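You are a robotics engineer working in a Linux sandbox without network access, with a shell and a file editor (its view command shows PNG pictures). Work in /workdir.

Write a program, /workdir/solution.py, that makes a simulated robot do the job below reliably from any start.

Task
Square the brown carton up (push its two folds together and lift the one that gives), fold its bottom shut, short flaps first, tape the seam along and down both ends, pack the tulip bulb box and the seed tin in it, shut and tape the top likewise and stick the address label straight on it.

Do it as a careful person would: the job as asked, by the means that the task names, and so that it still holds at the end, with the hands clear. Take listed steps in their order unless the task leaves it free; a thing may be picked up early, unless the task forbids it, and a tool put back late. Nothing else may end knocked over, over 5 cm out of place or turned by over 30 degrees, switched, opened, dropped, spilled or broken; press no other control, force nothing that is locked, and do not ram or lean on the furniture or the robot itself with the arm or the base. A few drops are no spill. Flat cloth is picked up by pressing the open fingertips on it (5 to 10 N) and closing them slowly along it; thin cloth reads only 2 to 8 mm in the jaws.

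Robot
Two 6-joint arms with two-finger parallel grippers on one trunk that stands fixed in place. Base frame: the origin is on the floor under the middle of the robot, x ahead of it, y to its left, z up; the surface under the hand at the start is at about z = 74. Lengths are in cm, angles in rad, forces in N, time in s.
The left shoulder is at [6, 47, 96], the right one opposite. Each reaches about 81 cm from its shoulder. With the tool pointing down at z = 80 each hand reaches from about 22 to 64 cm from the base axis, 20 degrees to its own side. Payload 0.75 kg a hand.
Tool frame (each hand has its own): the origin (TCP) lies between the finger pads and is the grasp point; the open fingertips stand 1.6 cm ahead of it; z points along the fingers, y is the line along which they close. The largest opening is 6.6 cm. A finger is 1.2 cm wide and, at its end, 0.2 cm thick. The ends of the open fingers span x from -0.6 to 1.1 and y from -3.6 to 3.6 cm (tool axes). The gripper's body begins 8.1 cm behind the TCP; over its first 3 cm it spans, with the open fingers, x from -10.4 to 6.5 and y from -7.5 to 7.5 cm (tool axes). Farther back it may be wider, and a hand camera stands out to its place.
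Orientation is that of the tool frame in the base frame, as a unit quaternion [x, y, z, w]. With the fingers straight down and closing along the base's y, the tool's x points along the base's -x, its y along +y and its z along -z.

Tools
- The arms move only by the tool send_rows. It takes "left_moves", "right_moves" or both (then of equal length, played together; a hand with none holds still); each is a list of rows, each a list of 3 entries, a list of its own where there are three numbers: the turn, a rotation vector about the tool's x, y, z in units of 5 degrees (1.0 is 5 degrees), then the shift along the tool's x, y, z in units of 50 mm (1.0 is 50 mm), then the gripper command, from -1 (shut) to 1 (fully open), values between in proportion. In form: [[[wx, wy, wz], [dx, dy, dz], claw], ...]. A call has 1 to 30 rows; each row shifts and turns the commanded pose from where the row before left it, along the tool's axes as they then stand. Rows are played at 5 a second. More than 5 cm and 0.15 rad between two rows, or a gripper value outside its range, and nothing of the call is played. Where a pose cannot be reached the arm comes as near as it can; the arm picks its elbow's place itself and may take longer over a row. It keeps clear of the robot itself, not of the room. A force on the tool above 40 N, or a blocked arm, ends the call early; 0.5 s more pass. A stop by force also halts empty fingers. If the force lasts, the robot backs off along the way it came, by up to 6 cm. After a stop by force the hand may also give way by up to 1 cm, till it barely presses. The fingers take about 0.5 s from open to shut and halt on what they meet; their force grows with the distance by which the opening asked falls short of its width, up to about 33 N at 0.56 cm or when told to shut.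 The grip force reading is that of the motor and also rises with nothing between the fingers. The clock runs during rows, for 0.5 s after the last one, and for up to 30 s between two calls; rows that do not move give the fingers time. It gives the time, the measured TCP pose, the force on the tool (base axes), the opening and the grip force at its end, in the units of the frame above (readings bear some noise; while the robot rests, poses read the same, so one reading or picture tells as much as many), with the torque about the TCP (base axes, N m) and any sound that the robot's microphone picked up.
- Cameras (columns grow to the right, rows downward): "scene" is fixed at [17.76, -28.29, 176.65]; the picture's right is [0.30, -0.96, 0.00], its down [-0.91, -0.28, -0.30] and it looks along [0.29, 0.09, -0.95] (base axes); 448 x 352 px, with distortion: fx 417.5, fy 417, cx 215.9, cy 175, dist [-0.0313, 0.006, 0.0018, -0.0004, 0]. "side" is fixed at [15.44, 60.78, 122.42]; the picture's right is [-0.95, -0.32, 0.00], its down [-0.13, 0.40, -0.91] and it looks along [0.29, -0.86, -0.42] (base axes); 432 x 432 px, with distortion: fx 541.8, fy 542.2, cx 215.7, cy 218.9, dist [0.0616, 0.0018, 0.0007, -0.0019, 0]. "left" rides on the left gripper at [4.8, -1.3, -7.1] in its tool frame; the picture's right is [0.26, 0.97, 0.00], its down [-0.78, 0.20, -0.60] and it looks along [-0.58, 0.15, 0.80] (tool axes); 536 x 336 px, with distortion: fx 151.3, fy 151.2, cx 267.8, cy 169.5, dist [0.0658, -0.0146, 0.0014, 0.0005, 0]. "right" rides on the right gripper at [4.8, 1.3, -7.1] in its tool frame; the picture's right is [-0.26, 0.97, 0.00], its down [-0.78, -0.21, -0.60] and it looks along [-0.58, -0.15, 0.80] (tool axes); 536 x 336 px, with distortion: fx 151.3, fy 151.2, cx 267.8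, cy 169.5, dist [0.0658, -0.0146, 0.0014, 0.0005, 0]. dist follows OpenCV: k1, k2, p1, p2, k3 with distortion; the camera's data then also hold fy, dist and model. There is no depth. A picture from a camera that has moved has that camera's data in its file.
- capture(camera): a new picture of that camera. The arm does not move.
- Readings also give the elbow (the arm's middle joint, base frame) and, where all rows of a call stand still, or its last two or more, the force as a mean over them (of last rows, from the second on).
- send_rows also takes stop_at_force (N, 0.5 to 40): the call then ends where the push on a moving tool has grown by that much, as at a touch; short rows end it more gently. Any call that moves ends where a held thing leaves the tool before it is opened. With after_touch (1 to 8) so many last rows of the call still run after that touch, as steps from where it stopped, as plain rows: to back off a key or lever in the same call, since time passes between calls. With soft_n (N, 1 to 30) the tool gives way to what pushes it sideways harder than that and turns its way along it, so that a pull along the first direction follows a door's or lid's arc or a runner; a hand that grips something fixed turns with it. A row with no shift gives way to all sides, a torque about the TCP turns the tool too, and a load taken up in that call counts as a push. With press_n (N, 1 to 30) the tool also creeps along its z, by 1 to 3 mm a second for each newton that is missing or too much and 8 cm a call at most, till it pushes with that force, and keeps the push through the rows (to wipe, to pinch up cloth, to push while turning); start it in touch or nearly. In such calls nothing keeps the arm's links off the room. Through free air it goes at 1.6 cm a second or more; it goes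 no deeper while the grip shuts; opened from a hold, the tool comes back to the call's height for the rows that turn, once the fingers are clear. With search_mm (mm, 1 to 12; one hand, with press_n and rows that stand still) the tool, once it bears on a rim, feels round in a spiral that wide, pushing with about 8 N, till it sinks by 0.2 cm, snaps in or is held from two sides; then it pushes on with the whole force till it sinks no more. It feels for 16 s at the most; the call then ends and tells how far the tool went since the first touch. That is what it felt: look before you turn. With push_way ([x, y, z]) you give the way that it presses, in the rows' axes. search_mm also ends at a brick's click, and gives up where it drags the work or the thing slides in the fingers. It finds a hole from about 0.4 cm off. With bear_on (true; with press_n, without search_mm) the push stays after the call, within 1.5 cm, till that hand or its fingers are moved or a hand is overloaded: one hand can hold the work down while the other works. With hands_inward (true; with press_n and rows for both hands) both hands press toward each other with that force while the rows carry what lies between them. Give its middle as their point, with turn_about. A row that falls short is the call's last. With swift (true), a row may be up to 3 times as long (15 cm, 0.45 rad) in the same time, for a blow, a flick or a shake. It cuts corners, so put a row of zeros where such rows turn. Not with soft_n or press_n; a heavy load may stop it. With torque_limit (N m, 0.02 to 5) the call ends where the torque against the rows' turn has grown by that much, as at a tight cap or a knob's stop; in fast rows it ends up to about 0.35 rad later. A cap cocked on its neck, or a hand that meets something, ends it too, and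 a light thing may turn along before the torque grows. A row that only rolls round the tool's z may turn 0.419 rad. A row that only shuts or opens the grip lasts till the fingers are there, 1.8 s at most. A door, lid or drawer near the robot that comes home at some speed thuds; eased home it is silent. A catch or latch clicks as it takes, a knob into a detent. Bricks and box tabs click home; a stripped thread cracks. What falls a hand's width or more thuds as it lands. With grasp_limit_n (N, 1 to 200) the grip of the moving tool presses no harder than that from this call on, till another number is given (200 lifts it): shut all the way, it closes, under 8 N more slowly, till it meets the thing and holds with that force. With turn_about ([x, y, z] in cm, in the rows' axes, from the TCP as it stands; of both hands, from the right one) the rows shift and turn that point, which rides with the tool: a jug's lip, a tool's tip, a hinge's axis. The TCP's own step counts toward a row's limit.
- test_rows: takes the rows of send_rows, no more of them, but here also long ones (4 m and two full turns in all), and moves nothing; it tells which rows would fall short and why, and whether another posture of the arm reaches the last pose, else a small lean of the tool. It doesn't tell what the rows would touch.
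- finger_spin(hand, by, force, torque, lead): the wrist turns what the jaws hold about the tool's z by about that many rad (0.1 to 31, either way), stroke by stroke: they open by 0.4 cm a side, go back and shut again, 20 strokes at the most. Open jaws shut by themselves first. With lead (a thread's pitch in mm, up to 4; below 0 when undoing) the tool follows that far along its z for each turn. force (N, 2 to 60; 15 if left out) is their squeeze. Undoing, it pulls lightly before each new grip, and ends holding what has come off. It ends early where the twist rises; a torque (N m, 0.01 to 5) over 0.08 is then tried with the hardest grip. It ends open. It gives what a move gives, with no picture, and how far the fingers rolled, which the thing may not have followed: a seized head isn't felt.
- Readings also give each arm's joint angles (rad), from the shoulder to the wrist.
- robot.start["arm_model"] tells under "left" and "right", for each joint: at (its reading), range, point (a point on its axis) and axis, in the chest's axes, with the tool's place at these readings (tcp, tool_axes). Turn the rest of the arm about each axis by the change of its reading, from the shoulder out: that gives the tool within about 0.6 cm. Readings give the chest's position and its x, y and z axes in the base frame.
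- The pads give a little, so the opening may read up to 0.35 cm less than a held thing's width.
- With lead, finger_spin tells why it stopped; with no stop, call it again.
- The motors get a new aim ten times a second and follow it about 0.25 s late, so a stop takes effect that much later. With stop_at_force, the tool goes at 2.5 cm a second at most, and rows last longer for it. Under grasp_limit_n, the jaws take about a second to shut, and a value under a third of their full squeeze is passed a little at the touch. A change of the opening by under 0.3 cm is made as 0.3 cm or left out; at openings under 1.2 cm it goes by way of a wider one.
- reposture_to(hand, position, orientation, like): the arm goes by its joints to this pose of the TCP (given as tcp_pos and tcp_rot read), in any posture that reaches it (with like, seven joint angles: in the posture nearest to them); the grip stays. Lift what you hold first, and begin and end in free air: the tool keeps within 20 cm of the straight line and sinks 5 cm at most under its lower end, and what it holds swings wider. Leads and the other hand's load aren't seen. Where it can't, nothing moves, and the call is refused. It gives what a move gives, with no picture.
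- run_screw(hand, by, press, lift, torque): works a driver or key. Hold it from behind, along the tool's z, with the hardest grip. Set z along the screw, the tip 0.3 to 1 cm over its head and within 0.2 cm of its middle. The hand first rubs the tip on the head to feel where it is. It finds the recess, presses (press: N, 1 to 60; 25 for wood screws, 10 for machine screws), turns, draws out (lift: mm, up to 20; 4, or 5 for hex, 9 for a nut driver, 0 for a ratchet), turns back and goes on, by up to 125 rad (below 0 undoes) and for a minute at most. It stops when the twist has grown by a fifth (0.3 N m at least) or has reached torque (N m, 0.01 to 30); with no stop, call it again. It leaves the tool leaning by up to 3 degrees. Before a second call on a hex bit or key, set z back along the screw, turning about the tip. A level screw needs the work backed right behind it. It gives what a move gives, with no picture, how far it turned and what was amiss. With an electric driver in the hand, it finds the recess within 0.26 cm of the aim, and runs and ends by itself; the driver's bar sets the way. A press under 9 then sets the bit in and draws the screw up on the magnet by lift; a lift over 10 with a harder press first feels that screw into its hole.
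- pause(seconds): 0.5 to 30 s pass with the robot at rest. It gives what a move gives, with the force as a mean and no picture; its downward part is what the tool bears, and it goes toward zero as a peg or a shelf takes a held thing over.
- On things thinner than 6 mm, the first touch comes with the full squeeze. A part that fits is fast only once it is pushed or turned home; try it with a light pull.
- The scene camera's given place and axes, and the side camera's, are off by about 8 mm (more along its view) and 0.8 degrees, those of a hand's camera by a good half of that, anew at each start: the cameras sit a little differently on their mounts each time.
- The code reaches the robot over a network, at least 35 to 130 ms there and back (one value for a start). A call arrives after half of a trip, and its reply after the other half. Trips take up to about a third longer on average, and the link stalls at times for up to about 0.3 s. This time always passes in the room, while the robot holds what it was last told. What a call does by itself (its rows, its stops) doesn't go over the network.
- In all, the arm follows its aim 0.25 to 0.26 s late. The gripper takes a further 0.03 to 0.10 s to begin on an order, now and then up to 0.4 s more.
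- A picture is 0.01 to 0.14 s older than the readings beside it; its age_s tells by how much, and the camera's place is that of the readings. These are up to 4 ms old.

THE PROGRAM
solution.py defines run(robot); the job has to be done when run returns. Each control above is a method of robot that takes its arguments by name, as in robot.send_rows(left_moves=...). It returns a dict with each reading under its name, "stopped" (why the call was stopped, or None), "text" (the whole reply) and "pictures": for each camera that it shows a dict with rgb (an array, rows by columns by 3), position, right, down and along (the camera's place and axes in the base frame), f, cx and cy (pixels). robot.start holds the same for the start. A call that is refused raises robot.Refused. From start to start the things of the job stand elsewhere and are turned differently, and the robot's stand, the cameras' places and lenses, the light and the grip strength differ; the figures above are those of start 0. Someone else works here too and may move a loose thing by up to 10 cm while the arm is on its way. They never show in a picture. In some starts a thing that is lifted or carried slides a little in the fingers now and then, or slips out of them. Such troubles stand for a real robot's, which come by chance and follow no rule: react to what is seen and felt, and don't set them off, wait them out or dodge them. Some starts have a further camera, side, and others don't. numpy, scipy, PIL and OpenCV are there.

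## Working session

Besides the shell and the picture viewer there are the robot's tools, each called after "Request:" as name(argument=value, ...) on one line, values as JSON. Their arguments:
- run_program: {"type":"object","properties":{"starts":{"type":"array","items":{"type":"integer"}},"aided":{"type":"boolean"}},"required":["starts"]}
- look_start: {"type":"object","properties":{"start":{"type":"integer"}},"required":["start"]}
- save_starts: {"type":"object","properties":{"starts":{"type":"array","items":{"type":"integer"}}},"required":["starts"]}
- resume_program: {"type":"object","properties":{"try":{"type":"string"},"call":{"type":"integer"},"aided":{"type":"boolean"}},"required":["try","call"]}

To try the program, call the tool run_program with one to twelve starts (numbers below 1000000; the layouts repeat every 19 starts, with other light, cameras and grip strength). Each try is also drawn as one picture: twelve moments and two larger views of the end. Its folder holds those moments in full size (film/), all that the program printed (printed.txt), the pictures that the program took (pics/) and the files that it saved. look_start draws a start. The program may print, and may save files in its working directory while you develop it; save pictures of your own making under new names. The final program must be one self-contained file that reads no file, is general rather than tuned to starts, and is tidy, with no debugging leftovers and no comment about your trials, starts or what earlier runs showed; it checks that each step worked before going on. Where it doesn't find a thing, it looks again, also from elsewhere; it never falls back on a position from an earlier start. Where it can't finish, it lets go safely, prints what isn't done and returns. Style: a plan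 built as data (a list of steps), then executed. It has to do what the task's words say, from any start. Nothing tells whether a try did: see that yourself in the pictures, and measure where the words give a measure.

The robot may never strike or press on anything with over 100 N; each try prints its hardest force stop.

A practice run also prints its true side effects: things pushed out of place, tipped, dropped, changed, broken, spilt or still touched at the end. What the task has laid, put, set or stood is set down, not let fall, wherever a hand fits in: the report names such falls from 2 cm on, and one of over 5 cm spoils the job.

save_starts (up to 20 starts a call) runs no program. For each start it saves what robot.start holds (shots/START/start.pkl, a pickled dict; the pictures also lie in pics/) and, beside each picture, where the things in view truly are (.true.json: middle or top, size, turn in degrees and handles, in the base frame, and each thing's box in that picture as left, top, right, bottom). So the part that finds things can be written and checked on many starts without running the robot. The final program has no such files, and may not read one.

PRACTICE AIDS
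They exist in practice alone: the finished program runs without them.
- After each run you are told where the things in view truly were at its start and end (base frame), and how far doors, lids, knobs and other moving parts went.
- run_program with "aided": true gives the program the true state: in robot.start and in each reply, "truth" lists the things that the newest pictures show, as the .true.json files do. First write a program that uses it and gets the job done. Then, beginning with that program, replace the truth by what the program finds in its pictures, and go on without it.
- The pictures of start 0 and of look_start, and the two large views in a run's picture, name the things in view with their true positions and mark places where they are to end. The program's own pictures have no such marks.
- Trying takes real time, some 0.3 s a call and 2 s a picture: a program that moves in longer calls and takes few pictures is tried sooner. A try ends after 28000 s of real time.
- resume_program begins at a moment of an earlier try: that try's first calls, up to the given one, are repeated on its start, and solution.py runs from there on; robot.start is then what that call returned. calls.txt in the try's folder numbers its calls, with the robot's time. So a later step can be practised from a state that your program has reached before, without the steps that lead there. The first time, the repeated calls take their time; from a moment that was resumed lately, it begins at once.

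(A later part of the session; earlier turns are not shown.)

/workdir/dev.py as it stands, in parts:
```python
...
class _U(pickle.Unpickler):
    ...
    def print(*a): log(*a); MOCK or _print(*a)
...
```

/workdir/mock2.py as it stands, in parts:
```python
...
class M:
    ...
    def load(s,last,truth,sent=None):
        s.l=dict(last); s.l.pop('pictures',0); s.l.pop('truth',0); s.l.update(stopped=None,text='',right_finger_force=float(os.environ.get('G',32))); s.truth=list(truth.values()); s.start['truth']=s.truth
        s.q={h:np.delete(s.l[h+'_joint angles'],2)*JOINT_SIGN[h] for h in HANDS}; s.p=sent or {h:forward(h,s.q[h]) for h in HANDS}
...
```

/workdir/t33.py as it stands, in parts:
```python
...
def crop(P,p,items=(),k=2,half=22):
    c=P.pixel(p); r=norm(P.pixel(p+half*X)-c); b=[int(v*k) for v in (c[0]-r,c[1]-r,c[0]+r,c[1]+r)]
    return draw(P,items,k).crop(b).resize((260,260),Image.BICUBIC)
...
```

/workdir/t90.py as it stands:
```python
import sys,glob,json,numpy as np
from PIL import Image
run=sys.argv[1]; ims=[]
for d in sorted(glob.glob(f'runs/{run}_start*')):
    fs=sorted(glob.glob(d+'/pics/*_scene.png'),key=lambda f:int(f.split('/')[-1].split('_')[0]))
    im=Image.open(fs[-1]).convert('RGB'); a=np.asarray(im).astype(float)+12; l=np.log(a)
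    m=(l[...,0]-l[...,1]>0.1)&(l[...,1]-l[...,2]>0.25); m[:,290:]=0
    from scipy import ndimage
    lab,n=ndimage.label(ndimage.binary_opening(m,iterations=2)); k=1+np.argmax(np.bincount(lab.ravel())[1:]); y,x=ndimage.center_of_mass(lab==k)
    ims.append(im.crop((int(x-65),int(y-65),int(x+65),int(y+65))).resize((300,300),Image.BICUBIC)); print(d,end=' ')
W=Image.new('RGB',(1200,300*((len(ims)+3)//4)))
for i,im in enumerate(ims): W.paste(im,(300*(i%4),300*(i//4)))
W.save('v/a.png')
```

View /workdir/v/a.png

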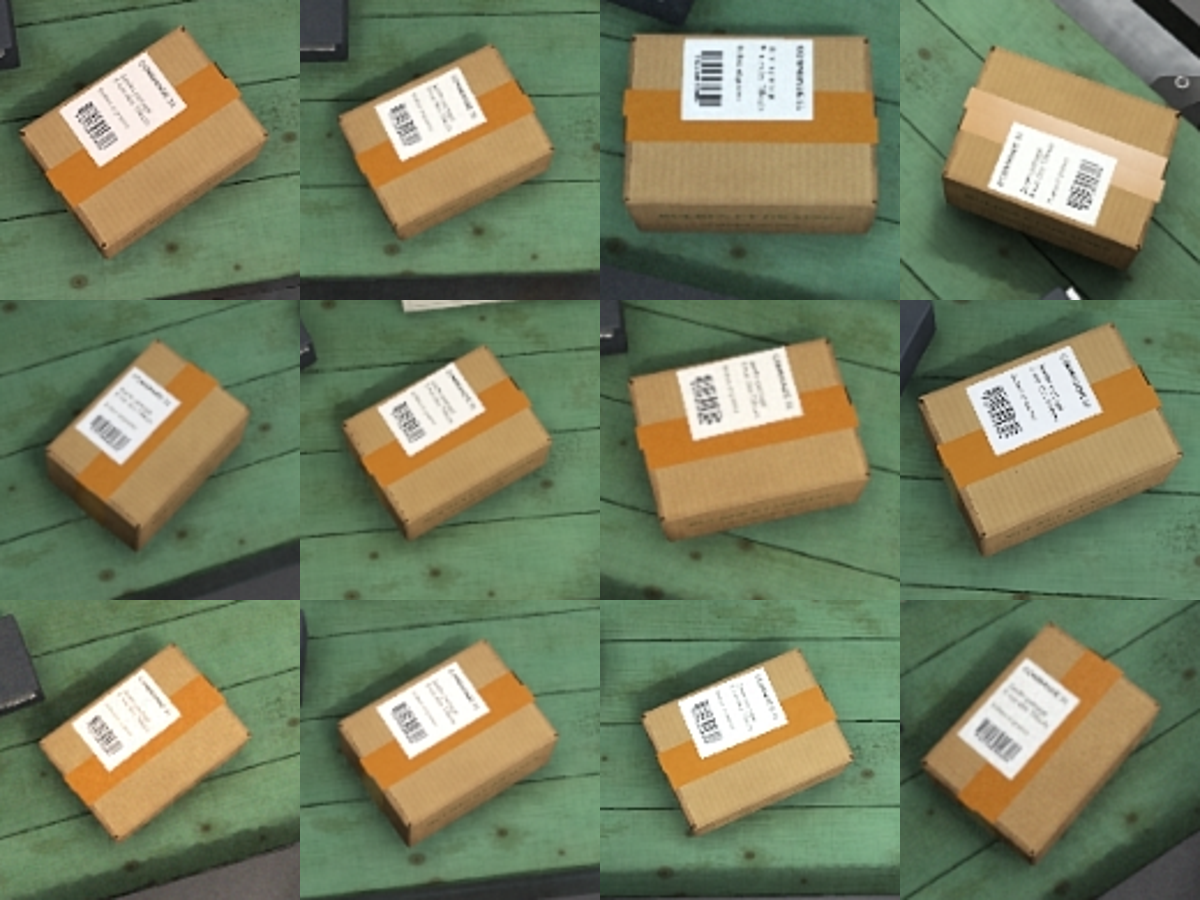

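Request:
run_program(starts=[354,355,356,357,358,359,360,374,378,376])

```text
start 354: the program ran to its end; ended at 1095 s after 661 calls; force stops 0; side effects: none; picture: runs/153_start354/film.png
truly, at the start (base frame, cm): brown carton middle [45.9, -5.9, 74.2], turned -100.0 degrees; tulip bulb box middle [26.7, 6.6, 77.5], turned -68.0 degrees; brown carton inside top [41.6, -5.1, 81.8], turned -100.0 degrees; seed tin middle [24.9, 21.4, 77.7], turned -17.0 degrees; address label middle [45.7, 14.2, 81.5], turned -67.0 degrees; label feeder middle [48.0, 15.3, 77.7], turned -67.0 degrees; brown carton front bottom flap middle [37.2, -4.4, 74.2], turned to 0.0 degrees (shut 90.0, open 0.0); brown carton left bottom flap middle [38.1, -1.5, 74.8], turned to 0.0 degrees (shut 90.0, open 0.0); brown carton back bottom flap middle [34.6, -19.1, 75.1], turned to 0.0 degrees (shut 90.0, open 0.0); brown carton right bottom flap middle [34.5, -22.2, 74.4], turned to -0.0 degrees (shut 90.0, open 0.0); brown carton left wall middle [46.5, -2.9, 74.8], turned to 2.0 degrees (shut 90.0, open 0.0); brown carton back wall middle [43.4, -20.7, 75.1], turned to 178.0 degrees (shut 90.0, open 0.0); brown carton right wall middle [42.9, -23.6, 74.4], turned to 2.0 degrees (shut 90.0, open 0.0); brown carton left top flap middle [54.8, -4.4, 74.8], turned to 0.0 degrees (shut 90.0, open 0.0); brown carton front top flap middle [54.7, -7.4, 74.2], turned to 0.0 degrees (shut 90.0, open 0.0); brown carton back top flap middle [52.2, -22.2, 75.1], turned to 0.0 degrees (shut 90.0, open 0.0)
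truly, at the end (base frame, cm): brown carton middle [44.1, -8.1, 79.2], turned -69.0 degrees; tulip bulb box middle [37.0, -11.2, 78.0], turned 18.0 degrees; brown carton inside top [36.9, -10.9, 74.8], turned -69.0 degrees; seed tin middle [36.0, -5.1, 78.5], turned 58.0 degrees; address label middle [40.2, -9.9, 84.5], turned -157.0 degrees; red tape gun middle [42.4, -58.7, 76.9], turned 18.0 degrees
truly, parts that move: brown carton front bottom flap turns from 90 (shut) to 0 (open) degrees: 0 at the start, 0 to 90.3 on the way, 90 at the end; brown carton left bottom flap turns from 90 (shut) to 0 (open) degrees: 0 at the start, 0 to 93.3 on the way, 89.7 at the end; brown carton back bottom flap turns from 90 (shut) to 0 (open) degrees: 0 at the start, -10.9 to 90.5 on the way, 90 at the end; brown carton right bottom flap turns from 90 (shut) to 0 (open) degrees: -0 at the start, -0 to 134.8 on the way, 89.7 at the end; brown carton left wall turns from 90 (shut) to 0 (open) degrees: 2 at the start, 2 to 135 on the way, 88.3 at the end; brown carton back wall turns from 90 (shut) to 0 (open) degrees: 178 at the start, 45 to 178 on the way, 91.7 at the end; brown carton right wall turns from 90 (shut) to 0 (open) degrees: 2 at the start, 2 to 135 on the way, 88.3 at the end; brown carton left top flap turns from 90 (shut) to 0 (open) degrees: 0 at the start, -3.8 to 98.9 on the way, 89.9 at the end
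The carton is packed, taped and labelled.

start 355: the program ran to its end; ended at 1102 s after 669 calls; force stops 0; side effects: none; picture: runs/153_start355/film.png
truly, at the start (base frame, cm): brown carton middle [30.0, -22.0, 74.2], turned -90.0 degrees; tulip bulb box middle [24.3, -0.1, 77.5], turned -107.0 degrees; brown carton inside top [25.5, -22.0, 81.8], turned -90.0 degrees; seed tin middle [35.9, 10.0, 77.7], turned -171.0 degrees; address label middle [44.0, 1.5, 81.5], turned -90.0 degrees; label feeder middle [46.6, 1.5, 77.7], turned -90.0 degrees; brown carton back wall middle [30.0, -37.0, 75.1], turned to 178.0 degrees (shut 90.0, open 0.0); brown carton back top flap middle [38.9, -37.0, 75.1], turned to 0.0 degrees (shut 90.0, open 0.0); brown carton right wall middle [30.0, -40.0, 74.4], turned to 2.0 degrees (shut 90.0, open 0.0); brown carton right top flap middle [38.5, -40.0, 74.4], turned to -0.0 degrees (shut 90.0, open 0.0); brown carton back bottom flap middle [21.1, -37.0, 75.1], turned to 0.0 degrees (shut 90.0, open 0.0); brown carton left wall middle [30.0, -19.0, 74.8], turned to 2.0 degrees (shut 90.0, open 0.0); brown carton right bottom flap middle [21.5, -40.0, 74.4], turned to -0.0 degrees (shut 90.0, open 0.0); brown carton front top flap middle [38.9, -22.0, 74.2], turned to 0.0 degrees (shut 90.0, open 0.0); brown carton left top flap middle [38.5, -19.0, 74.8], turned to 0.0 degrees (shut 90.0, open 0.0); brown carton front bottom flap middle [21.1, -22.0, 74.2], turned to 0.0 degrees (shut 90.0, open 0.0)
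truly, at the end (base frame, cm): brown carton middle [37.5, -12.2, 79.2], turned -80.0 degrees; tulip bulb box middle [30.1, -13.8, 77.8], turned 8.0 degrees; brown carton inside top [29.9, -13.6, 74.8], turned -80.0 degrees; seed tin middle [30.2, -7.9, 78.5], turned -75.0 degrees; address label middle [33.7, -13.3, 84.5], turned -171.0 degrees; red tape gun middle [33.1, -60.0, 76.9], turned 10.0 degrees
truly, parts that move: brown carton back wall turns from 90 (shut) to 0 (open) degrees: 178 at the start, 45 to 178 on the way, 91.5 at the end; brown carton back top flap turns from 90 (shut) to 0 (open) degrees: 0 at the start, -1.6 to 90.3 on the way, 90.2 at the end; brown carton right wall turns from 90 (shut) to 0 (open) degrees: 2 at the start, 2 to 135 on the way, 88.5 at the end; brown carton right top flap turns from 90 (shut) to 0 (open) degrees: -0 at the start, -0 to 127.5 on the way, 90 at the end; brown carton back bottom flap turns from 90 (shut) to 0 (open) degrees: 0 at the start, -16 to 90.3 on the way, 90 at the end; brown carton left wall turns from 90 (shut) to 0 (open) degrees: 2 at the start, 2 to 135 on the way, 88.5 at the end; brown carton right bottom flap turns from 90 (shut) to 0 (open) degrees: -0 at the start, -0 to 131.8 on the way, 89.7 at the end; brown carton front top flap turns from 90 (shut) to 0 (open) degrees: 0 at the start, 0 to 90.3 on the way, 90.3 at the end
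Trouble with 'slide the flat carton to where there is room': the flat carton did not come along
The carton is packed, taped and labelled.

start 356: the program ran to its end; ended at 1181 s after 686 calls; force stops 1, the hardest at 40 N; side effects: none; picture: runs/153_start356/film.png
truly, at the start (base frame, cm): brown carton middle [37.4, -27.1, 74.2], turned -61.0 degrees; tulip bulb box middle [37.4, -5.8, 77.5], turned 174.0 degrees; brown carton inside top [33.5, -29.3, 81.8], turned -61.0 degrees; seed tin middle [35.1, 8.0, 77.7], turned -84.0 degrees; address label middle [53.0, -3.2, 81.5], turned -120.0 degrees; brown carton back bottom flap middle [36.8, -44.5, 75.1], turned to 0.0 degrees (shut 90.0, open 0.0); brown carton front bottom flap middle [29.6, -31.4, 74.2], turned to 0.0 degrees (shut 90.0, open 0.0); brown carton left bottom flap middle [28.5, -28.6, 74.8], turned to 0.0 degrees (shut 90.0, open 0.0); brown carton right bottom flap middle [38.6, -47.0, 74.4], turned to -0.0 degrees (shut 90.0, open 0.0); brown carton back wall middle [44.6, -40.3, 75.1], turned to 178.0 degrees (shut 90.0, open 0.0); label feeder middle [55.2, -4.5, 77.7], turned -120.0 degrees; brown carton left wall middle [35.9, -24.5, 74.8], turned to 2.0 degrees (shut 90.0, open 0.0); brown carton right wall middle [46.0, -42.9, 74.4], turned to 2.0 degrees (shut 90.0, open 0.0); brown carton back top flap middle [52.4, -36.0, 75.1], turned to 0.0 degrees (shut 90.0, open 0.0); brown carton left top flap middle [43.4, -20.4, 74.8], turned to 0.0 degrees (shut 90.0, open 0.0); brown carton front top flap middle [45.2, -22.9, 74.2], turned to 0.0 degrees (shut 90.0, open 0.0)
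truly, at the end (base frame, cm): brown carton middle [42.4, -8.4, 79.2], turned -69.0 degrees; tulip bulb box middle [35.1, -11.3, 77.8], turned -160.0 degrees; brown carton inside top [35.3, -11.2, 74.8], turned -69.0 degrees; seed tin middle [34.4, -5.5, 78.5], turned 75.0 degrees; address label middle [38.4, -9.8, 84.5], turned -159.0 degrees; red tape gun middle [40.4, -66.8, 76.9], turned 32.0 degrees
truly, parts that move: brown carton back bottom flap turns from 90 (shut) to 0 (open) degrees: 0 at the start, -6.8 to 90.4 on the way, 90 at the end; brown carton front bottom flap turns from 90 (shut) to 0 (open) degrees: 0 at the start, 0 to 90.3 on the way, 90 at the end; brown carton left bottom flap turns from 90 (shut) to 0 (open) degrees: 0 at the start, 0 to 97.6 on the way, 89.7 at the end; brown carton right bottom flap turns from 90 (shut) to 0 (open) degrees: -0 at the start, -0 to 129.7 on the way, 89.7 at the end; brown carton back wall turns from 90 (shut) to 0 (open) degrees: 178 at the start, 45 to 178 on the way, 91.4 at the end; brown carton left wall turns from 90 (shut) to 0 (open) degrees: 2 at the start, 2 to 135 on the way, 88.6 at the end; brown carton right wall turns from 90 (shut) to 0 (open) degrees: 2 at the start, 2 to 135 on the way, 88.6 at the end; brown carton back top flap turns from 90 (shut) to 0 (open) degrees: 0 at the start, -2.4 to 90.3 on the way, 90.2 at the end
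Trouble with 'push the folds together and lift one': stopped in row 4 (left hand): the force on the tool passed its limit at 40 N (the readings are from after the stop); the commanded pose is now the measured one
The carton is packed, taped and labelled.

start 357: the program ran to its end; ended at 1208 s after 702 calls; force stops 0; side effects: none; picture: runs/153_start357/film.png
truly, at the start (base frame, cm): brown carton middle [41.8, -11.2, 74.2], turned -109.0 degrees; tulip bulb box middle [43.5, 11.7, 77.5], turned 92.0 degrees; brown carton inside top [37.6, -9.8, 81.8], turned -109.0 degrees; seed tin middle [30.1, 19.5, 77.7], turned -98.0 degrees; address label middle [59.4, 8.2, 81.5], turned -101.0 degrees; brown carton back wall middle [37.0, -25.4, 75.1], turned to 178.0 degrees (shut 90.0, open 0.0); brown carton back bottom flap middle [28.6, -22.5, 75.1], turned to 0.0 degrees (shut 90.0, open 0.0); brown carton left wall middle [42.8, -8.4, 74.8], turned to 2.0 degrees (shut 90.0, open 0.0); brown carton back top flap middle [45.4, -28.3, 75.1], turned to 0.0 degrees (shut 90.0, open 0.0); brown carton right bottom flap middle [27.9, -25.5, 74.4], turned to -0.0 degrees (shut 90.0, open 0.0); brown carton front bottom flap middle [33.4, -8.4, 74.2], turned to 0.0 degrees (shut 90.0, open 0.0); brown carton left bottom flap middle [34.8, -5.6, 74.8], turned to 0.0 degrees (shut 90.0, open 0.0); brown carton front top flap middle [50.2, -14.1, 74.2], turned to 0.0 degrees (shut 90.0, open 0.0); brown carton left top flap middle [50.8, -11.2, 74.8], turned to 0.0 degrees (shut 90.0, open 0.0); label feeder middle [61.9, 7.7, 77.7], turned -101.0 degrees; red tape gun middle [44.5, -49.0, 76.9], turned -6.0 degrees
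truly, at the end (base frame, cm): brown carton middle [46.1, -7.3, 79.2], turned -65.0 degrees; tulip bulb box middle [39.0, -10.7, 78.0], turned -158.0 degrees; brown carton inside top [39.2, -10.6, 74.8], turned -65.0 degrees; seed tin middle [38.0, -4.7, 78.5], turned 16.0 degrees; address label middle [42.1, -9.2, 84.5], turned -154.0 degrees; red tape gun middle [45.1, -50.3, 76.9], turned 0.0 degrees
truly, parts that move: brown carton back wall turns from 90 (shut) to 0 (open) degrees: 178 at the start, 45 to 178 on the way, 91.8 at the end; brown carton back bottom flap turns from 90 (shut) to 0 (open) degrees: 0 at the start, -6.5 to 90.3 on the way, 90 at the end; brown carton left wall turns from 90 (shut) to 0 (open) degrees: 2 at the start, 2 to 135 on the way, 88.2 at the end; brown carton back top flap turns from 90 (shut) to 0 (open) degrees: 0 at the start, -2.1 to 90.3 on the way, 90.2 at the end; brown carton right bottom flap turns from 90 (shut) to 0 (open) degrees: -0 at the start, -0 to 131.7 on the way, 89.7 at the end; brown carton front bottom flap turns from 90 (shut) to 0 (open) degrees: 0 at the start, 0 to 90.3 on the way, 90 at the end; brown carton left bottom flap turns from 90 (shut) to 0 (open) degrees: 0 at the start, 0 to 96.4 on the way, 89.7 at the end; brown carton front top flap turns from 90 (shut) to 0 (open) degrees: 0 at the start, 0 to 90.3 on the way, 90.2 at the end
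Trouble with 'take the tape gun again': stopped in row 19 (right hand): the held thing left the tool; the commanded pose is now the measured one
The carton is packed, taped and labelled.

start 358: the program ran to its end; ended at 1063 s after 622 calls; force stops 0; side effects: none; picture: runs/153_start358/film.png
truly, at the start (base frame, cm): brown carton middle [45.0, -17.0, 74.2], turned -90.0 degrees; tulip bulb box middle [45.8, 0.5, 77.5], turned 90.0 degrees; brown carton inside top [40.5, -17.0, 81.8], turned -90.0 degrees; seed tin middle [51.2, 18.5, 77.7], turned 121.0 degrees; address label middle [59.0, 6.5, 81.5], turned -90.0 degrees; brown carton left bottom flap middle [36.5, -14.0, 74.8], turned to 0.0 degrees (shut 90.0, open 0.0); brown carton front bottom flap middle [36.1, -17.0, 74.2], turned to 0.0 degrees (shut 90.0, open 0.0); brown carton left wall middle [45.0, -14.0, 74.8], turned to 2.0 degrees (shut 90.0, open 0.0); brown carton back bottom flap middle [36.1, -32.0, 75.1], turned to 0.0 degrees (shut 90.0, open 0.0); brown carton back wall middle [45.0, -32.0, 75.1], turned to 178.0 degrees (shut 90.0, open 0.0); brown carton right bottom flap middle [36.5, -35.0, 74.4], turned to -0.0 degrees (shut 90.0, open 0.0); brown carton left top flap middle [53.5, -14.0, 74.8], turned to 0.0 degrees (shut 90.0, open 0.0); brown carton front top flap middle [53.9, -17.0, 74.2], turned to 0.0 degrees (shut 90.0, open 0.0); brown carton right wall middle [45.0, -35.0, 74.4], turned to 2.0 degrees (shut 90.0, open 0.0); brown carton back top flap middle [53.9, -32.0, 75.1], turned to 0.0 degrees (shut 90.0, open 0.0); brown carton right top flap middle [53.5, -35.0, 74.4], turned to -0.0 degrees (shut 90.0, open 0.0)
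truly, at the end (base frame, cm): brown carton middle [46.8, -13.2, 79.2], turned -86.0 degrees; tulip bulb box middle [39.5, -14.0, 78.0], turned -179.0 degrees; brown carton inside top [39.2, -13.7, 74.8], turned -86.0 degrees; seed tin middle [40.4, -8.0, 78.5], turned -162.0 degrees; address label middle [42.2, -13.2, 84.5], turned -176.0 degrees
truly, parts that move: brown carton left bottom flap turns from 90 (shut) to 0 (open) degrees: 0 at the start, 0 to 96.2 on the way, 89.7 at the end; brown carton front bottom flap turns from 90 (shut) to 0 (open) degrees: 0 at the start, 0 to 90.3 on the way, 90 at the end; brown carton left wall turns from 90 (shut) to 0 (open) degrees: 2 at the start, 2 to 135 on the way, 87.5 at the end; brown carton back bottom flap turns from 90 (shut) to 0 (open) degrees: 0 at the start, -6.5 to 90.3 on the way, 90 at the end; brown carton back wall turns from 90 (shut) to 0 (open) degrees: 178 at the start, 45 to 178 on the way, 92.5 at the end; brown carton right bottom flap turns from 90 (shut) to 0 (open) degrees: -0 at the start, -0 to 136.7 on the way, 89.7 at the end; brown carton left top flap turns from 90 (shut) to 0 (open) degrees: 0 at the start, -1.5 to 99 on the way, 89.9 at the end; brown carton front top flap turns from 90 (shut) to 0 (open) degrees: 0 at the start, 0 to 90.5 on the way, 90.2 at the end
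Trouble with 'pack the seed tin': the seed tin has been moved
The carton is packed, taped and labelled.

start 359: the program ran to its end; ended at 1098 s after 646 calls; force stops 0; side effects: none; picture: runs/153_start359/film.png
truly, at the start (base frame, cm): brown carton middle [30.2, -12.2, 74.2], turned -66.0 degrees; tulip bulb box middle [31.0, 6.0, 77.5], turned 15.0 degrees; brown carton inside top [26.1, -14.0, 81.8], turned -66.0 degrees; seed tin middle [22.3, 15.3, 77.7], turned -105.0 degrees; address label middle [36.1, 19.0, 81.5], turned -54.0 degrees; brown carton left wall middle [28.9, -9.5, 74.8], turned to 2.0 degrees (shut 90.0, open 0.0); label feeder middle [38.2, 20.5, 77.7], turned -54.0 degrees; brown carton left top flap middle [36.7, -6.0, 74.8], turned to 0.0 degrees (shut 90.0, open 0.0); brown carton front top flap middle [38.3, -8.6, 74.2], turned to 0.0 degrees (shut 90.0, open 0.0); brown carton left bottom flap middle [21.2, -12.9, 74.8], turned to 0.0 degrees (shut 90.0, open 0.0); brown carton back wall middle [36.2, -25.9, 75.1], turned to 178.0 degrees (shut 90.0, open 0.0); brown carton front bottom flap middle [22.0, -15.8, 74.2], turned to 0.0 degrees (shut 90.0, open 0.0); brown carton back top flap middle [44.4, -22.3, 75.1], turned to 0.0 degrees (shut 90.0, open 0.0); brown carton back bottom flap middle [28.1, -29.5, 75.1], turned to 0.0 degrees (shut 90.0, open 0.0); brown carton right wall middle [37.5, -28.7, 74.4], turned to 2.0 degrees (shut 90.0, open 0.0); brown carton right top flap middle [45.2, -25.2, 74.4], turned to -0.0 degrees (shut 90.0, open 0.0)
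truly, at the end (base frame, cm): brown carton middle [44.3, -7.4, 79.2], turned -66.0 degrees; tulip bulb box middle [36.7, -10.8, 78.0], turned 17.0 degrees; brown carton inside top [37.3, -10.5, 74.8], turned -66.0 degrees; seed tin middle [36.2, -5.1, 78.5], turned -24.0 degrees; address label middle [40.2, -9.1, 84.5], turned -154.0 degrees; red tape gun middle [37.6, -53.1, 76.9], turned 13.0 degrees; label feeder middle [38.2, 20.5, 77.7], turned -54.0 degrees
truly, parts that move: brown carton left wall turns from 90 (shut) to 0 (open) degrees: 2 at the start, 2 to 135 on the way, 88.4 at the end; brown carton left top flap turns from 90 (shut) to 0 (open) degrees: 0 at the start, -3 to 99.2 on the way, 89.9 at the end; brown carton front top flap turns from 90 (shut) to 0 (open) degrees: 0 at the start, 0 to 90.3 on the way, 90.3 at the end; brown carton left bottom flap turns from 90 (shut) to 0 (open) degrees: 0 at the start, 0 to 95.5 on the way, 89.7 at the end; brown carton back wall turns from 90 (shut) to 0 (open) degrees: 178 at the start, 45 to 178 on the way, 91.6 at the end; brown carton front bottom flap turns from 90 (shut) to 0 (open) degrees: 0 at the start, -1.4 to 90.3 on the way, 90 at the end; brown carton back top flap turns from 90 (shut) to 0 (open) degrees: 0 at the start, -3 to 90.3 on the way, 90.2 at the end; brown carton back bottom flap turns from 90 (shut) to 0 (open) degrees: 0 at the start, -6.8 to 90.4 on the way, 90 at the end
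The carton is packed, taped and labelled.

start 360: the program ran to its end; ended at 1163 s after 665 calls; force stops 0; side effects: none; picture: runs/153_start360/film.png
truly, at the start (base frame, cm): brown carton middle [45.6, -13.8, 74.2], turned -91.0 degrees; tulip bulb box middle [32.2, 11.3, 77.5], turned 59.0 degrees; brown carton inside top [41.2, -13.7, 81.8], turned -91.0 degrees; seed tin middle [40.0, 24.0, 77.7], turned -132.0 degrees; address label middle [56.7, 6.3, 81.5], turned -70.0 degrees; brown carton left bottom flap middle [37.2, -10.6, 74.8], turned to 0.0 degrees (shut 90.0, open 0.0); brown carton front bottom flap middle [36.7, -13.6, 74.2], turned to 0.0 degrees (shut 90.0, open 0.0); label feeder middle [59.2, 7.2, 77.7], turned -70.0 degrees; brown carton back bottom flap middle [36.4, -28.6, 75.1], turned to 0.0 degrees (shut 90.0, open 0.0); brown carton left wall middle [45.7, -10.8, 74.8], turned to 2.0 degrees (shut 90.0, open 0.0); brown carton right bottom flap middle [36.8, -31.6, 74.4], turned to -0.0 degrees (shut 90.0, open 0.0); brown carton back wall middle [45.3, -28.8, 75.1], turned to 178.0 degrees (shut 90.0, open 0.0); brown carton right wall middle [45.3, -31.8, 74.4], turned to 2.0 degrees (shut 90.0, open 0.0); brown carton left top flap middle [54.2, -11.0, 74.8], turned to 0.0 degrees (shut 90.0, open 0.0); brown carton front top flap middle [54.5, -14.0, 74.2], turned to 0.0 degrees (shut 90.0, open 0.0); brown carton back top flap middle [54.2, -29.0, 75.1], turned to 0.0 degrees (shut 90.0, open 0.0)
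truly, at the end (base frame, cm): brown carton middle [47.9, -13.3, 79.2], turned -76.0 degrees; tulip bulb box middle [40.4, -15.4, 78.0], turned 9.0 degrees; brown carton inside top [40.4, -15.1, 74.8], turned -76.0 degrees; seed tin middle [40.7, -9.6, 78.5], turned -33.0 degrees; address label middle [44.1, -14.2, 84.5], turned -163.0 degrees
truly, parts that move: brown carton left bottom flap turns from 90 (shut) to 0 (open) degrees: 0 at the start, 0 to 98 on the way, 89.7 at the end; brown carton front bottom flap turns from 90 (shut) to 0 (open) degrees: 0 at the start, 0 to 90.3 on the way, 90 at the end; brown carton back bottom flap turns from 90 (shut) to 0 (open) degrees: 0 at the start, -6.3 to 90.3 on the way, 90 at the end; brown carton left wall turns from 90 (shut) to 0 (open) degrees: 2 at the start, 2 to 135 on the way, 88.4 at the end; brown carton right bottom flap turns from 90 (shut) to 0 (open) degrees: -0 at the start, -0 to 131.6 on the way, 89.7 at the end; brown carton back wall turns from 90 (shut) to 0 (open) degrees: 178 at the start, 45 to 178 on the way, 91.6 at the end; brown carton right wall turns from 90 (shut) to 0 (open) degrees: 2 at the start, 2 to 135 on the way, 88.4 at the end; brown carton left top flap turns from 90 (shut) to 0 (open) degrees: 0 at the start, -5.2 to 99 on the way, 89.9 at the end
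Trouble with 'pack the tulip bulb box': stopped in row 6 (left hand): the held thing left the tool; the commanded pose is now the measured one
The carton is packed, taped and labelled.

start 374: the program ran to its end; ended at 1207 s after 696 calls; force stops 0; side effects: none; picture: runs/153_start374/film.png
truly, at the start (base frame, cm): brown carton middle [30.0, -22.0, 74.2], turned -90.0 degrees; tulip bulb box middle [24.3, -0.1, 77.5], turned -107.0 degrees; brown carton inside top [25.5, -22.0, 81.8], turned -90.0 degrees; seed tin middle [35.9, 10.0, 77.7], turned -171.0 degrees; address label middle [44.0, 1.5, 81.5], turned -90.0 degrees; label feeder middle [46.6, 1.5, 77.7], turned -90.0 degrees; brown carton back top flap middle [38.9, -37.0, 75.1], turned to 0.0 degrees (shut 90.0, open 0.0); brown carton back wall middle [30.0, -37.0, 75.1], turned to 178.0 degrees (shut 90.0, open 0.0); brown carton right wall middle [30.0, -40.0, 74.4], turned to 2.0 degrees (shut 90.0, open 0.0); brown carton left wall middle [30.0, -19.0, 74.8], turned to 2.0 degrees (shut 90.0, open 0.0); brown carton back bottom flap middle [21.1, -37.0, 75.1], turned to 0.0 degrees (shut 90.0, open 0.0); brown carton left bottom flap middle [21.5, -19.0, 74.8], turned to 0.0 degrees (shut 90.0, open 0.0); brown carton right bottom flap middle [21.5, -40.0, 74.4], turned to -0.0 degrees (shut 90.0, open 0.0); brown carton left top flap middle [38.5, -19.0, 74.8], turned to 0.0 degrees (shut 90.0, open 0.0); brown carton front top flap middle [38.9, -22.0, 74.2], turned to 0.0 degrees (shut 90.0, open 0.0); red tape gun middle [33.9, -60.1, 76.9], turned 10.0 degrees
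truly, at the end (base frame, cm): brown carton middle [37.9, -12.1, 79.2], turned -80.0 degrees; tulip bulb box middle [30.7, -13.6, 77.8], turned 7.0 degrees; brown carton inside top [30.4, -13.5, 74.8], turned -80.0 degrees; seed tin middle [30.9, -7.4, 78.5], turned -77.0 degrees; address label middle [33.7, -12.8, 84.5], turned -170.0 degrees; red tape gun middle [33.5, -60.1, 76.9], turned 12.0 degrees
truly, parts that move: brown carton back top flap turns from 90 (shut) to 0 (open) degrees: 0 at the start, -1.4 to 90.3 on the way, 90.2 at the end; brown carton back wall turns from 90 (shut) to 0 (open) degrees: 178 at the start, 45 to 178 on the way, 91.4 at the end; brown carton right wall turns from 90 (shut) to 0 (open) degrees: 2 at the start, 2 to 135 on the way, 88.6 at the end; brown carton left wall turns from 90 (shut) to 0 (open) degrees: 2 at the start, 2 to 135 on the way, 88.6 at the end; brown carton back bottom flap turns from 90 (shut) to 0 (open) degrees: 0 at the start, -11.4 to 90.4 on the way, 90 at the end; brown carton left bottom flap turns from 90 (shut) to 0 (open) degrees: 0 at the start, 0 to 95.3 on the way, 89.7 at the end; brown carton right bottom flap turns from 90 (shut) to 0 (open) degrees: -0 at the start, -0 to 132.4 on the way, 89.7 at the end; brown carton left top flap turns from 90 (shut) to 0 (open) degrees: 0 at the start, -2.1 to 97 on the way, 89.9 at the end
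Trouble with 'stand the seed tin out of the way': the seed tin has been moved
Trouble with 'slide the flat carton to where there is room': the flat carton did not come along
The carton is packed, taped and labelled.

start 378: the program ran to its end; ended at 1560 s after 876 calls; force stops 0; side effects: none; picture: runs/153_start378/film.png
truly, at the start (base frame, cm): brown carton middle [30.2, -12.2, 74.2], turned -66.0 degrees; tulip bulb box middle [31.0, 6.0, 77.5], turned 15.0 degrees; brown carton inside top [26.1, -14.0, 81.8], turned -66.0 degrees; seed tin middle [22.3, 15.3, 77.7], turned -105.0 degrees; address label middle [36.1, 19.0, 81.5], turned -54.0 degrees; label feeder middle [38.2, 20.5, 77.7], turned -54.0 degrees; brown carton left top flap middle [36.7, -6.0, 74.8], turned to 0.0 degrees (shut 90.0, open 0.0); brown carton left wall middle [28.9, -9.5, 74.8], turned to 2.0 degrees (shut 90.0, open 0.0); brown carton front top flap middle [38.3, -8.6, 74.2], turned to 0.0 degrees (shut 90.0, open 0.0); brown carton back wall middle [36.2, -25.9, 75.1], turned to 178.0 degrees (shut 90.0, open 0.0); brown carton left bottom flap middle [21.2, -12.9, 74.8], turned to 0.0 degrees (shut 90.0, open 0.0); brown carton front bottom flap middle [22.0, -15.8, 74.2], turned to 0.0 degrees (shut 90.0, open 0.0); brown carton back bottom flap middle [28.1, -29.5, 75.1], turned to 0.0 degrees (shut 90.0, open 0.0); brown carton back top flap middle [44.4, -22.3, 75.1], turned to 0.0 degrees (shut 90.0, open 0.0); brown carton right top flap middle [45.2, -25.2, 74.4], turned to -0.0 degrees (shut 90.0, open 0.0)
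truly, at the end (base frame, cm): brown carton middle [44.2, -7.0, 79.2], turned -65.0 degrees; tulip bulb box middle [37.6, -10.4, 78.0], turned 21.0 degrees; brown carton inside top [37.2, -10.2, 74.8], turned -65.0 degrees; seed tin middle [36.2, -4.4, 78.5], turned 14.0 degrees; address label middle [39.8, -8.7, 84.5], turned -155.0 degrees; red tape gun middle [37.4, -53.1, 76.9], turned 12.0 degrees; label feeder middle [38.2, 20.5, 77.7], turned -54.0 degrees
truly, parts that move: brown carton left top flap turns from 90 (shut) to 0 (open) degrees: 0 at the start, -2.6 to 97.4 on the way, 89.9 at the end; brown carton left wall turns from 90 (shut) to 0 (open) degrees: 2 at the start, 2 to 135 on the way, 88 at the end; brown carton front top flap turns from 90 (shut) to 0 (open) degrees: 0 at the start, -0.4 to 90.3 on the way, 90.3 at the end; brown carton back wall turns from 90 (shut) to 0 (open) degrees: 178 at the start, 45 to 178 on the way, 92 at the end; brown carton left bottom flap turns from 90 (shut) to 0 (open) degrees: 0 at the start, 0 to 92 on the way, 89.7 at the end; brown carton front bottom flap turns from 90 (shut) to 0 (open) degrees: 0 at the start, 0 to 90.3 on the way, 90 at the end; brown carton back bottom flap turns from 90 (shut) to 0 (open) degrees: 0 at the start, -7.9 to 90.5 on the way, 90 at the end; brown carton back top flap turns from 90 (shut) to 0 (open) degrees: 0 at the start, -1.2 to 90.3 on the way, 90.2 at the end
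Trouble with 'slide the flat carton to where there is room': the flat carton did not come along
Trouble with 'take the tape gun': stopped in row 18 (right hand): the held thing left the tool; the commanded pose is now the measured one
Trouble with 'take the tape gun': stopped in row 16 (right hand): the held thing left the tool; the commanded pose is now the measured one
Trouble with 'take the tape gun': stopped in row 26 (right hand): the held thing left the tool; the commanded pose is now the measured one
Trouble with 'put the tape gun back again': stopped in row 4 (right hand): the held thing left the tool; the commanded pose is now the measured one
Trouble with 'put the tape gun back again': stopped in row 4 (right hand): the held thing left the tool; the commanded pose is now the measured one
The carton is packed, taped and labelled.

start 376: the program ran to its end; ended at 1073 s after 641 calls; force stops 0; side effects: none; picture: runs/153_start376/film.png
truly, at the start (base frame, cm): brown carton middle [41.8, -11.2, 74.2], turned -109.0 degrees; tulip bulb box middle [43.5, 11.7, 77.5], turned 92.0 degrees; brown carton inside top [37.6, -9.8, 81.8], turned -109.0 degrees; seed tin middle [30.1, 19.5, 77.7], turned -98.0 degrees; address label middle [59.4, 8.2, 81.5], turned -101.0 degrees; brown carton back bottom flap middle [28.6, -22.5, 75.1], turned to 0.0 degrees (shut 90.0, open 0.0); brown carton front bottom flap middle [33.4, -8.4, 74.2], turned to 0.0 degrees (shut 90.0, open 0.0); brown carton left bottom flap middle [34.8, -5.6, 74.8], turned to 0.0 degrees (shut 90.0, open 0.0); brown carton back wall middle [37.0, -25.4, 75.1], turned to 178.0 degrees (shut 90.0, open 0.0); brown carton right bottom flap middle [27.9, -25.5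, 74.4], turned to -0.0 degrees (shut 90.0, open 0.0); brown carton left wall middle [42.8, -8.4, 74.8], turned to 2.0 degrees (shut 90.0, open 0.0); brown carton back top flap middle [45.4, -28.3, 75.1], turned to 0.0 degrees (shut 90.0, open 0.0); brown carton front top flap middle [50.2, -14.1, 74.2], turned to 0.0 degrees (shut 90.0, open 0.0); brown carton left top flap middle [50.8, -11.2, 74.8], turned to 0.0 degrees (shut 90.0, open 0.0); label feeder middle [61.9, 7.7, 77.7], turned -101.0 degrees; red tape gun middle [44.5, -49.0, 76.9], turned -6.0 degrees
truly, at the end (base frame, cm): brown carton middle [46.1, -7.1, 79.2], turned -62.0 degrees; tulip bulb box middle [39.7, -10.6, 77.8], turned -154.0 degrees; brown carton inside top [39.3, -10.7, 74.8], turned -62.0 degrees; seed tin middle [38.2, -5.1, 78.5], turned 19.0 degrees; address label middle [42.1, -9.2, 84.5], turned -152.0 degrees; red tape gun middle [44.3, -50.4, 76.9], turned 0.0 degrees
truly, parts that move: brown carton back bottom flap turns from 90 (shut) to 0 (open) degrees: 0 at the start, -6.7 to 90.3 on the way, 90 at the end; brown carton front bottom flap turns from 90 (shut) to 0 (open) degrees: 0 at the start, 0 to 90.3 on the way, 90 at the end; brown carton left bottom flap turns from 90 (shut) to 0 (open) degrees: 0 at the start, 0 to 105 on the way, 89.7 at the end; brown carton back wall turns from 90 (shut) to 0 (open) degrees: 178 at the start, 45 to 178 on the way, 91.6 at the end; brown carton right bottom flap turns from 90 (shut) to 0 (open) degrees: -0 at the start, -0 to 129.9 on the way, 89.7 at the end; brown carton left wall turns from 90 (shut) to 0 (open) degrees: 2 at the start, 2 to 135 on the way, 88.4 at the end; brown carton back top flap turns from 90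 (shut) to 0 (open) degrees: 0 at the start, -2.5 to 90.3 on the way, 90.2 at the end; brown carton front top flap turns from 90 (shut) to 0 (open) degrees: 0 at the start, -0.5 to 90.3 on the way, 90.3 at the end
The carton is packed, taped and labelled.
```

```bash
cd /workdir; python3 t90.py 153 >/dev/null; cp v/a.png v/tops153.png
cat > t93.py <<'EOF'
import glob,json,numpy as np
from PIL import Image
ims=[]
for d in sorted(glob.glob('runs/15[23]_start*')):
    fs=sorted(glob.glob(d+'/pics/*_scene.png'),key=lambda f:int(f.split('/')[-1].split('_')[0]))
    c=json.load(open(fs[0][:-3]+'json')); g=lambda k:np.array(c[k],float)
    def px(p):
        v=np.array(p)-g('position'); z=v@g('along'); f=c.get('f',c.get('fx')); return int(c['cx']+f*v@g('right')/z),int(c['cy']+f*v@g('down')/z)
    x,y=px((38,-15,90)); sc=[]
    for f in fs:
        a=np.log(np.asarray(Image.open(f).convert('RGB').crop((x-45,y-45,x+45,y+45))).astype(float)+12)
        rg=a[...,0]-a[...,1]; card=rg>0.05
        sc.append(((rg>np.median(rg[card])+0.13)&(a[...,0]>np.median(a[...,0][card])-0.1)).sum() if card.any() else 0)
    k=[i for i,s in enumerate(sc) if s>550 and i>8 and int(fs[i].split('/')[-1].split('_')[0])<0.72*int(fs[-1].split('/')[-1].split('_')[0])]
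    f=fs[k[-1]] if k else fs[len(fs)*11//20]; print(d[-3:],f.split('/')[-1][:3],bool(k),end='; ')
    ims.append(Image.open(f).convert('RGB').crop((x-85,y-85,x+85,y+85)).resize((220,220),Image.BICUBIC))
W=Image.new('RGB',(1320,880))
for i,im in enumerate(ims): W.paste(im,(220*(i%6),220*(i//6)))
W.save('v/bottoms.png')
EOF
python3 t93.py; cmp solution.py /tmp/solution_152.py && cmp solution.py runs/153_start376/solution.py && echo same
```

```text
342 433 True; 343 410 True; 344 395 True; 345 362 False; 346 379 True; 347 381 True; 348 473 True; 349 394 True; 350 387 True; 351 380 True; 352 415 True; 353 444 True; 354 401 True; 355 411 True; 356 434 True; 357 394 True; 358 399 False; 359 384 True; 360 401 False; 374 413 True; 376 387 True; 378 532 True; same
```

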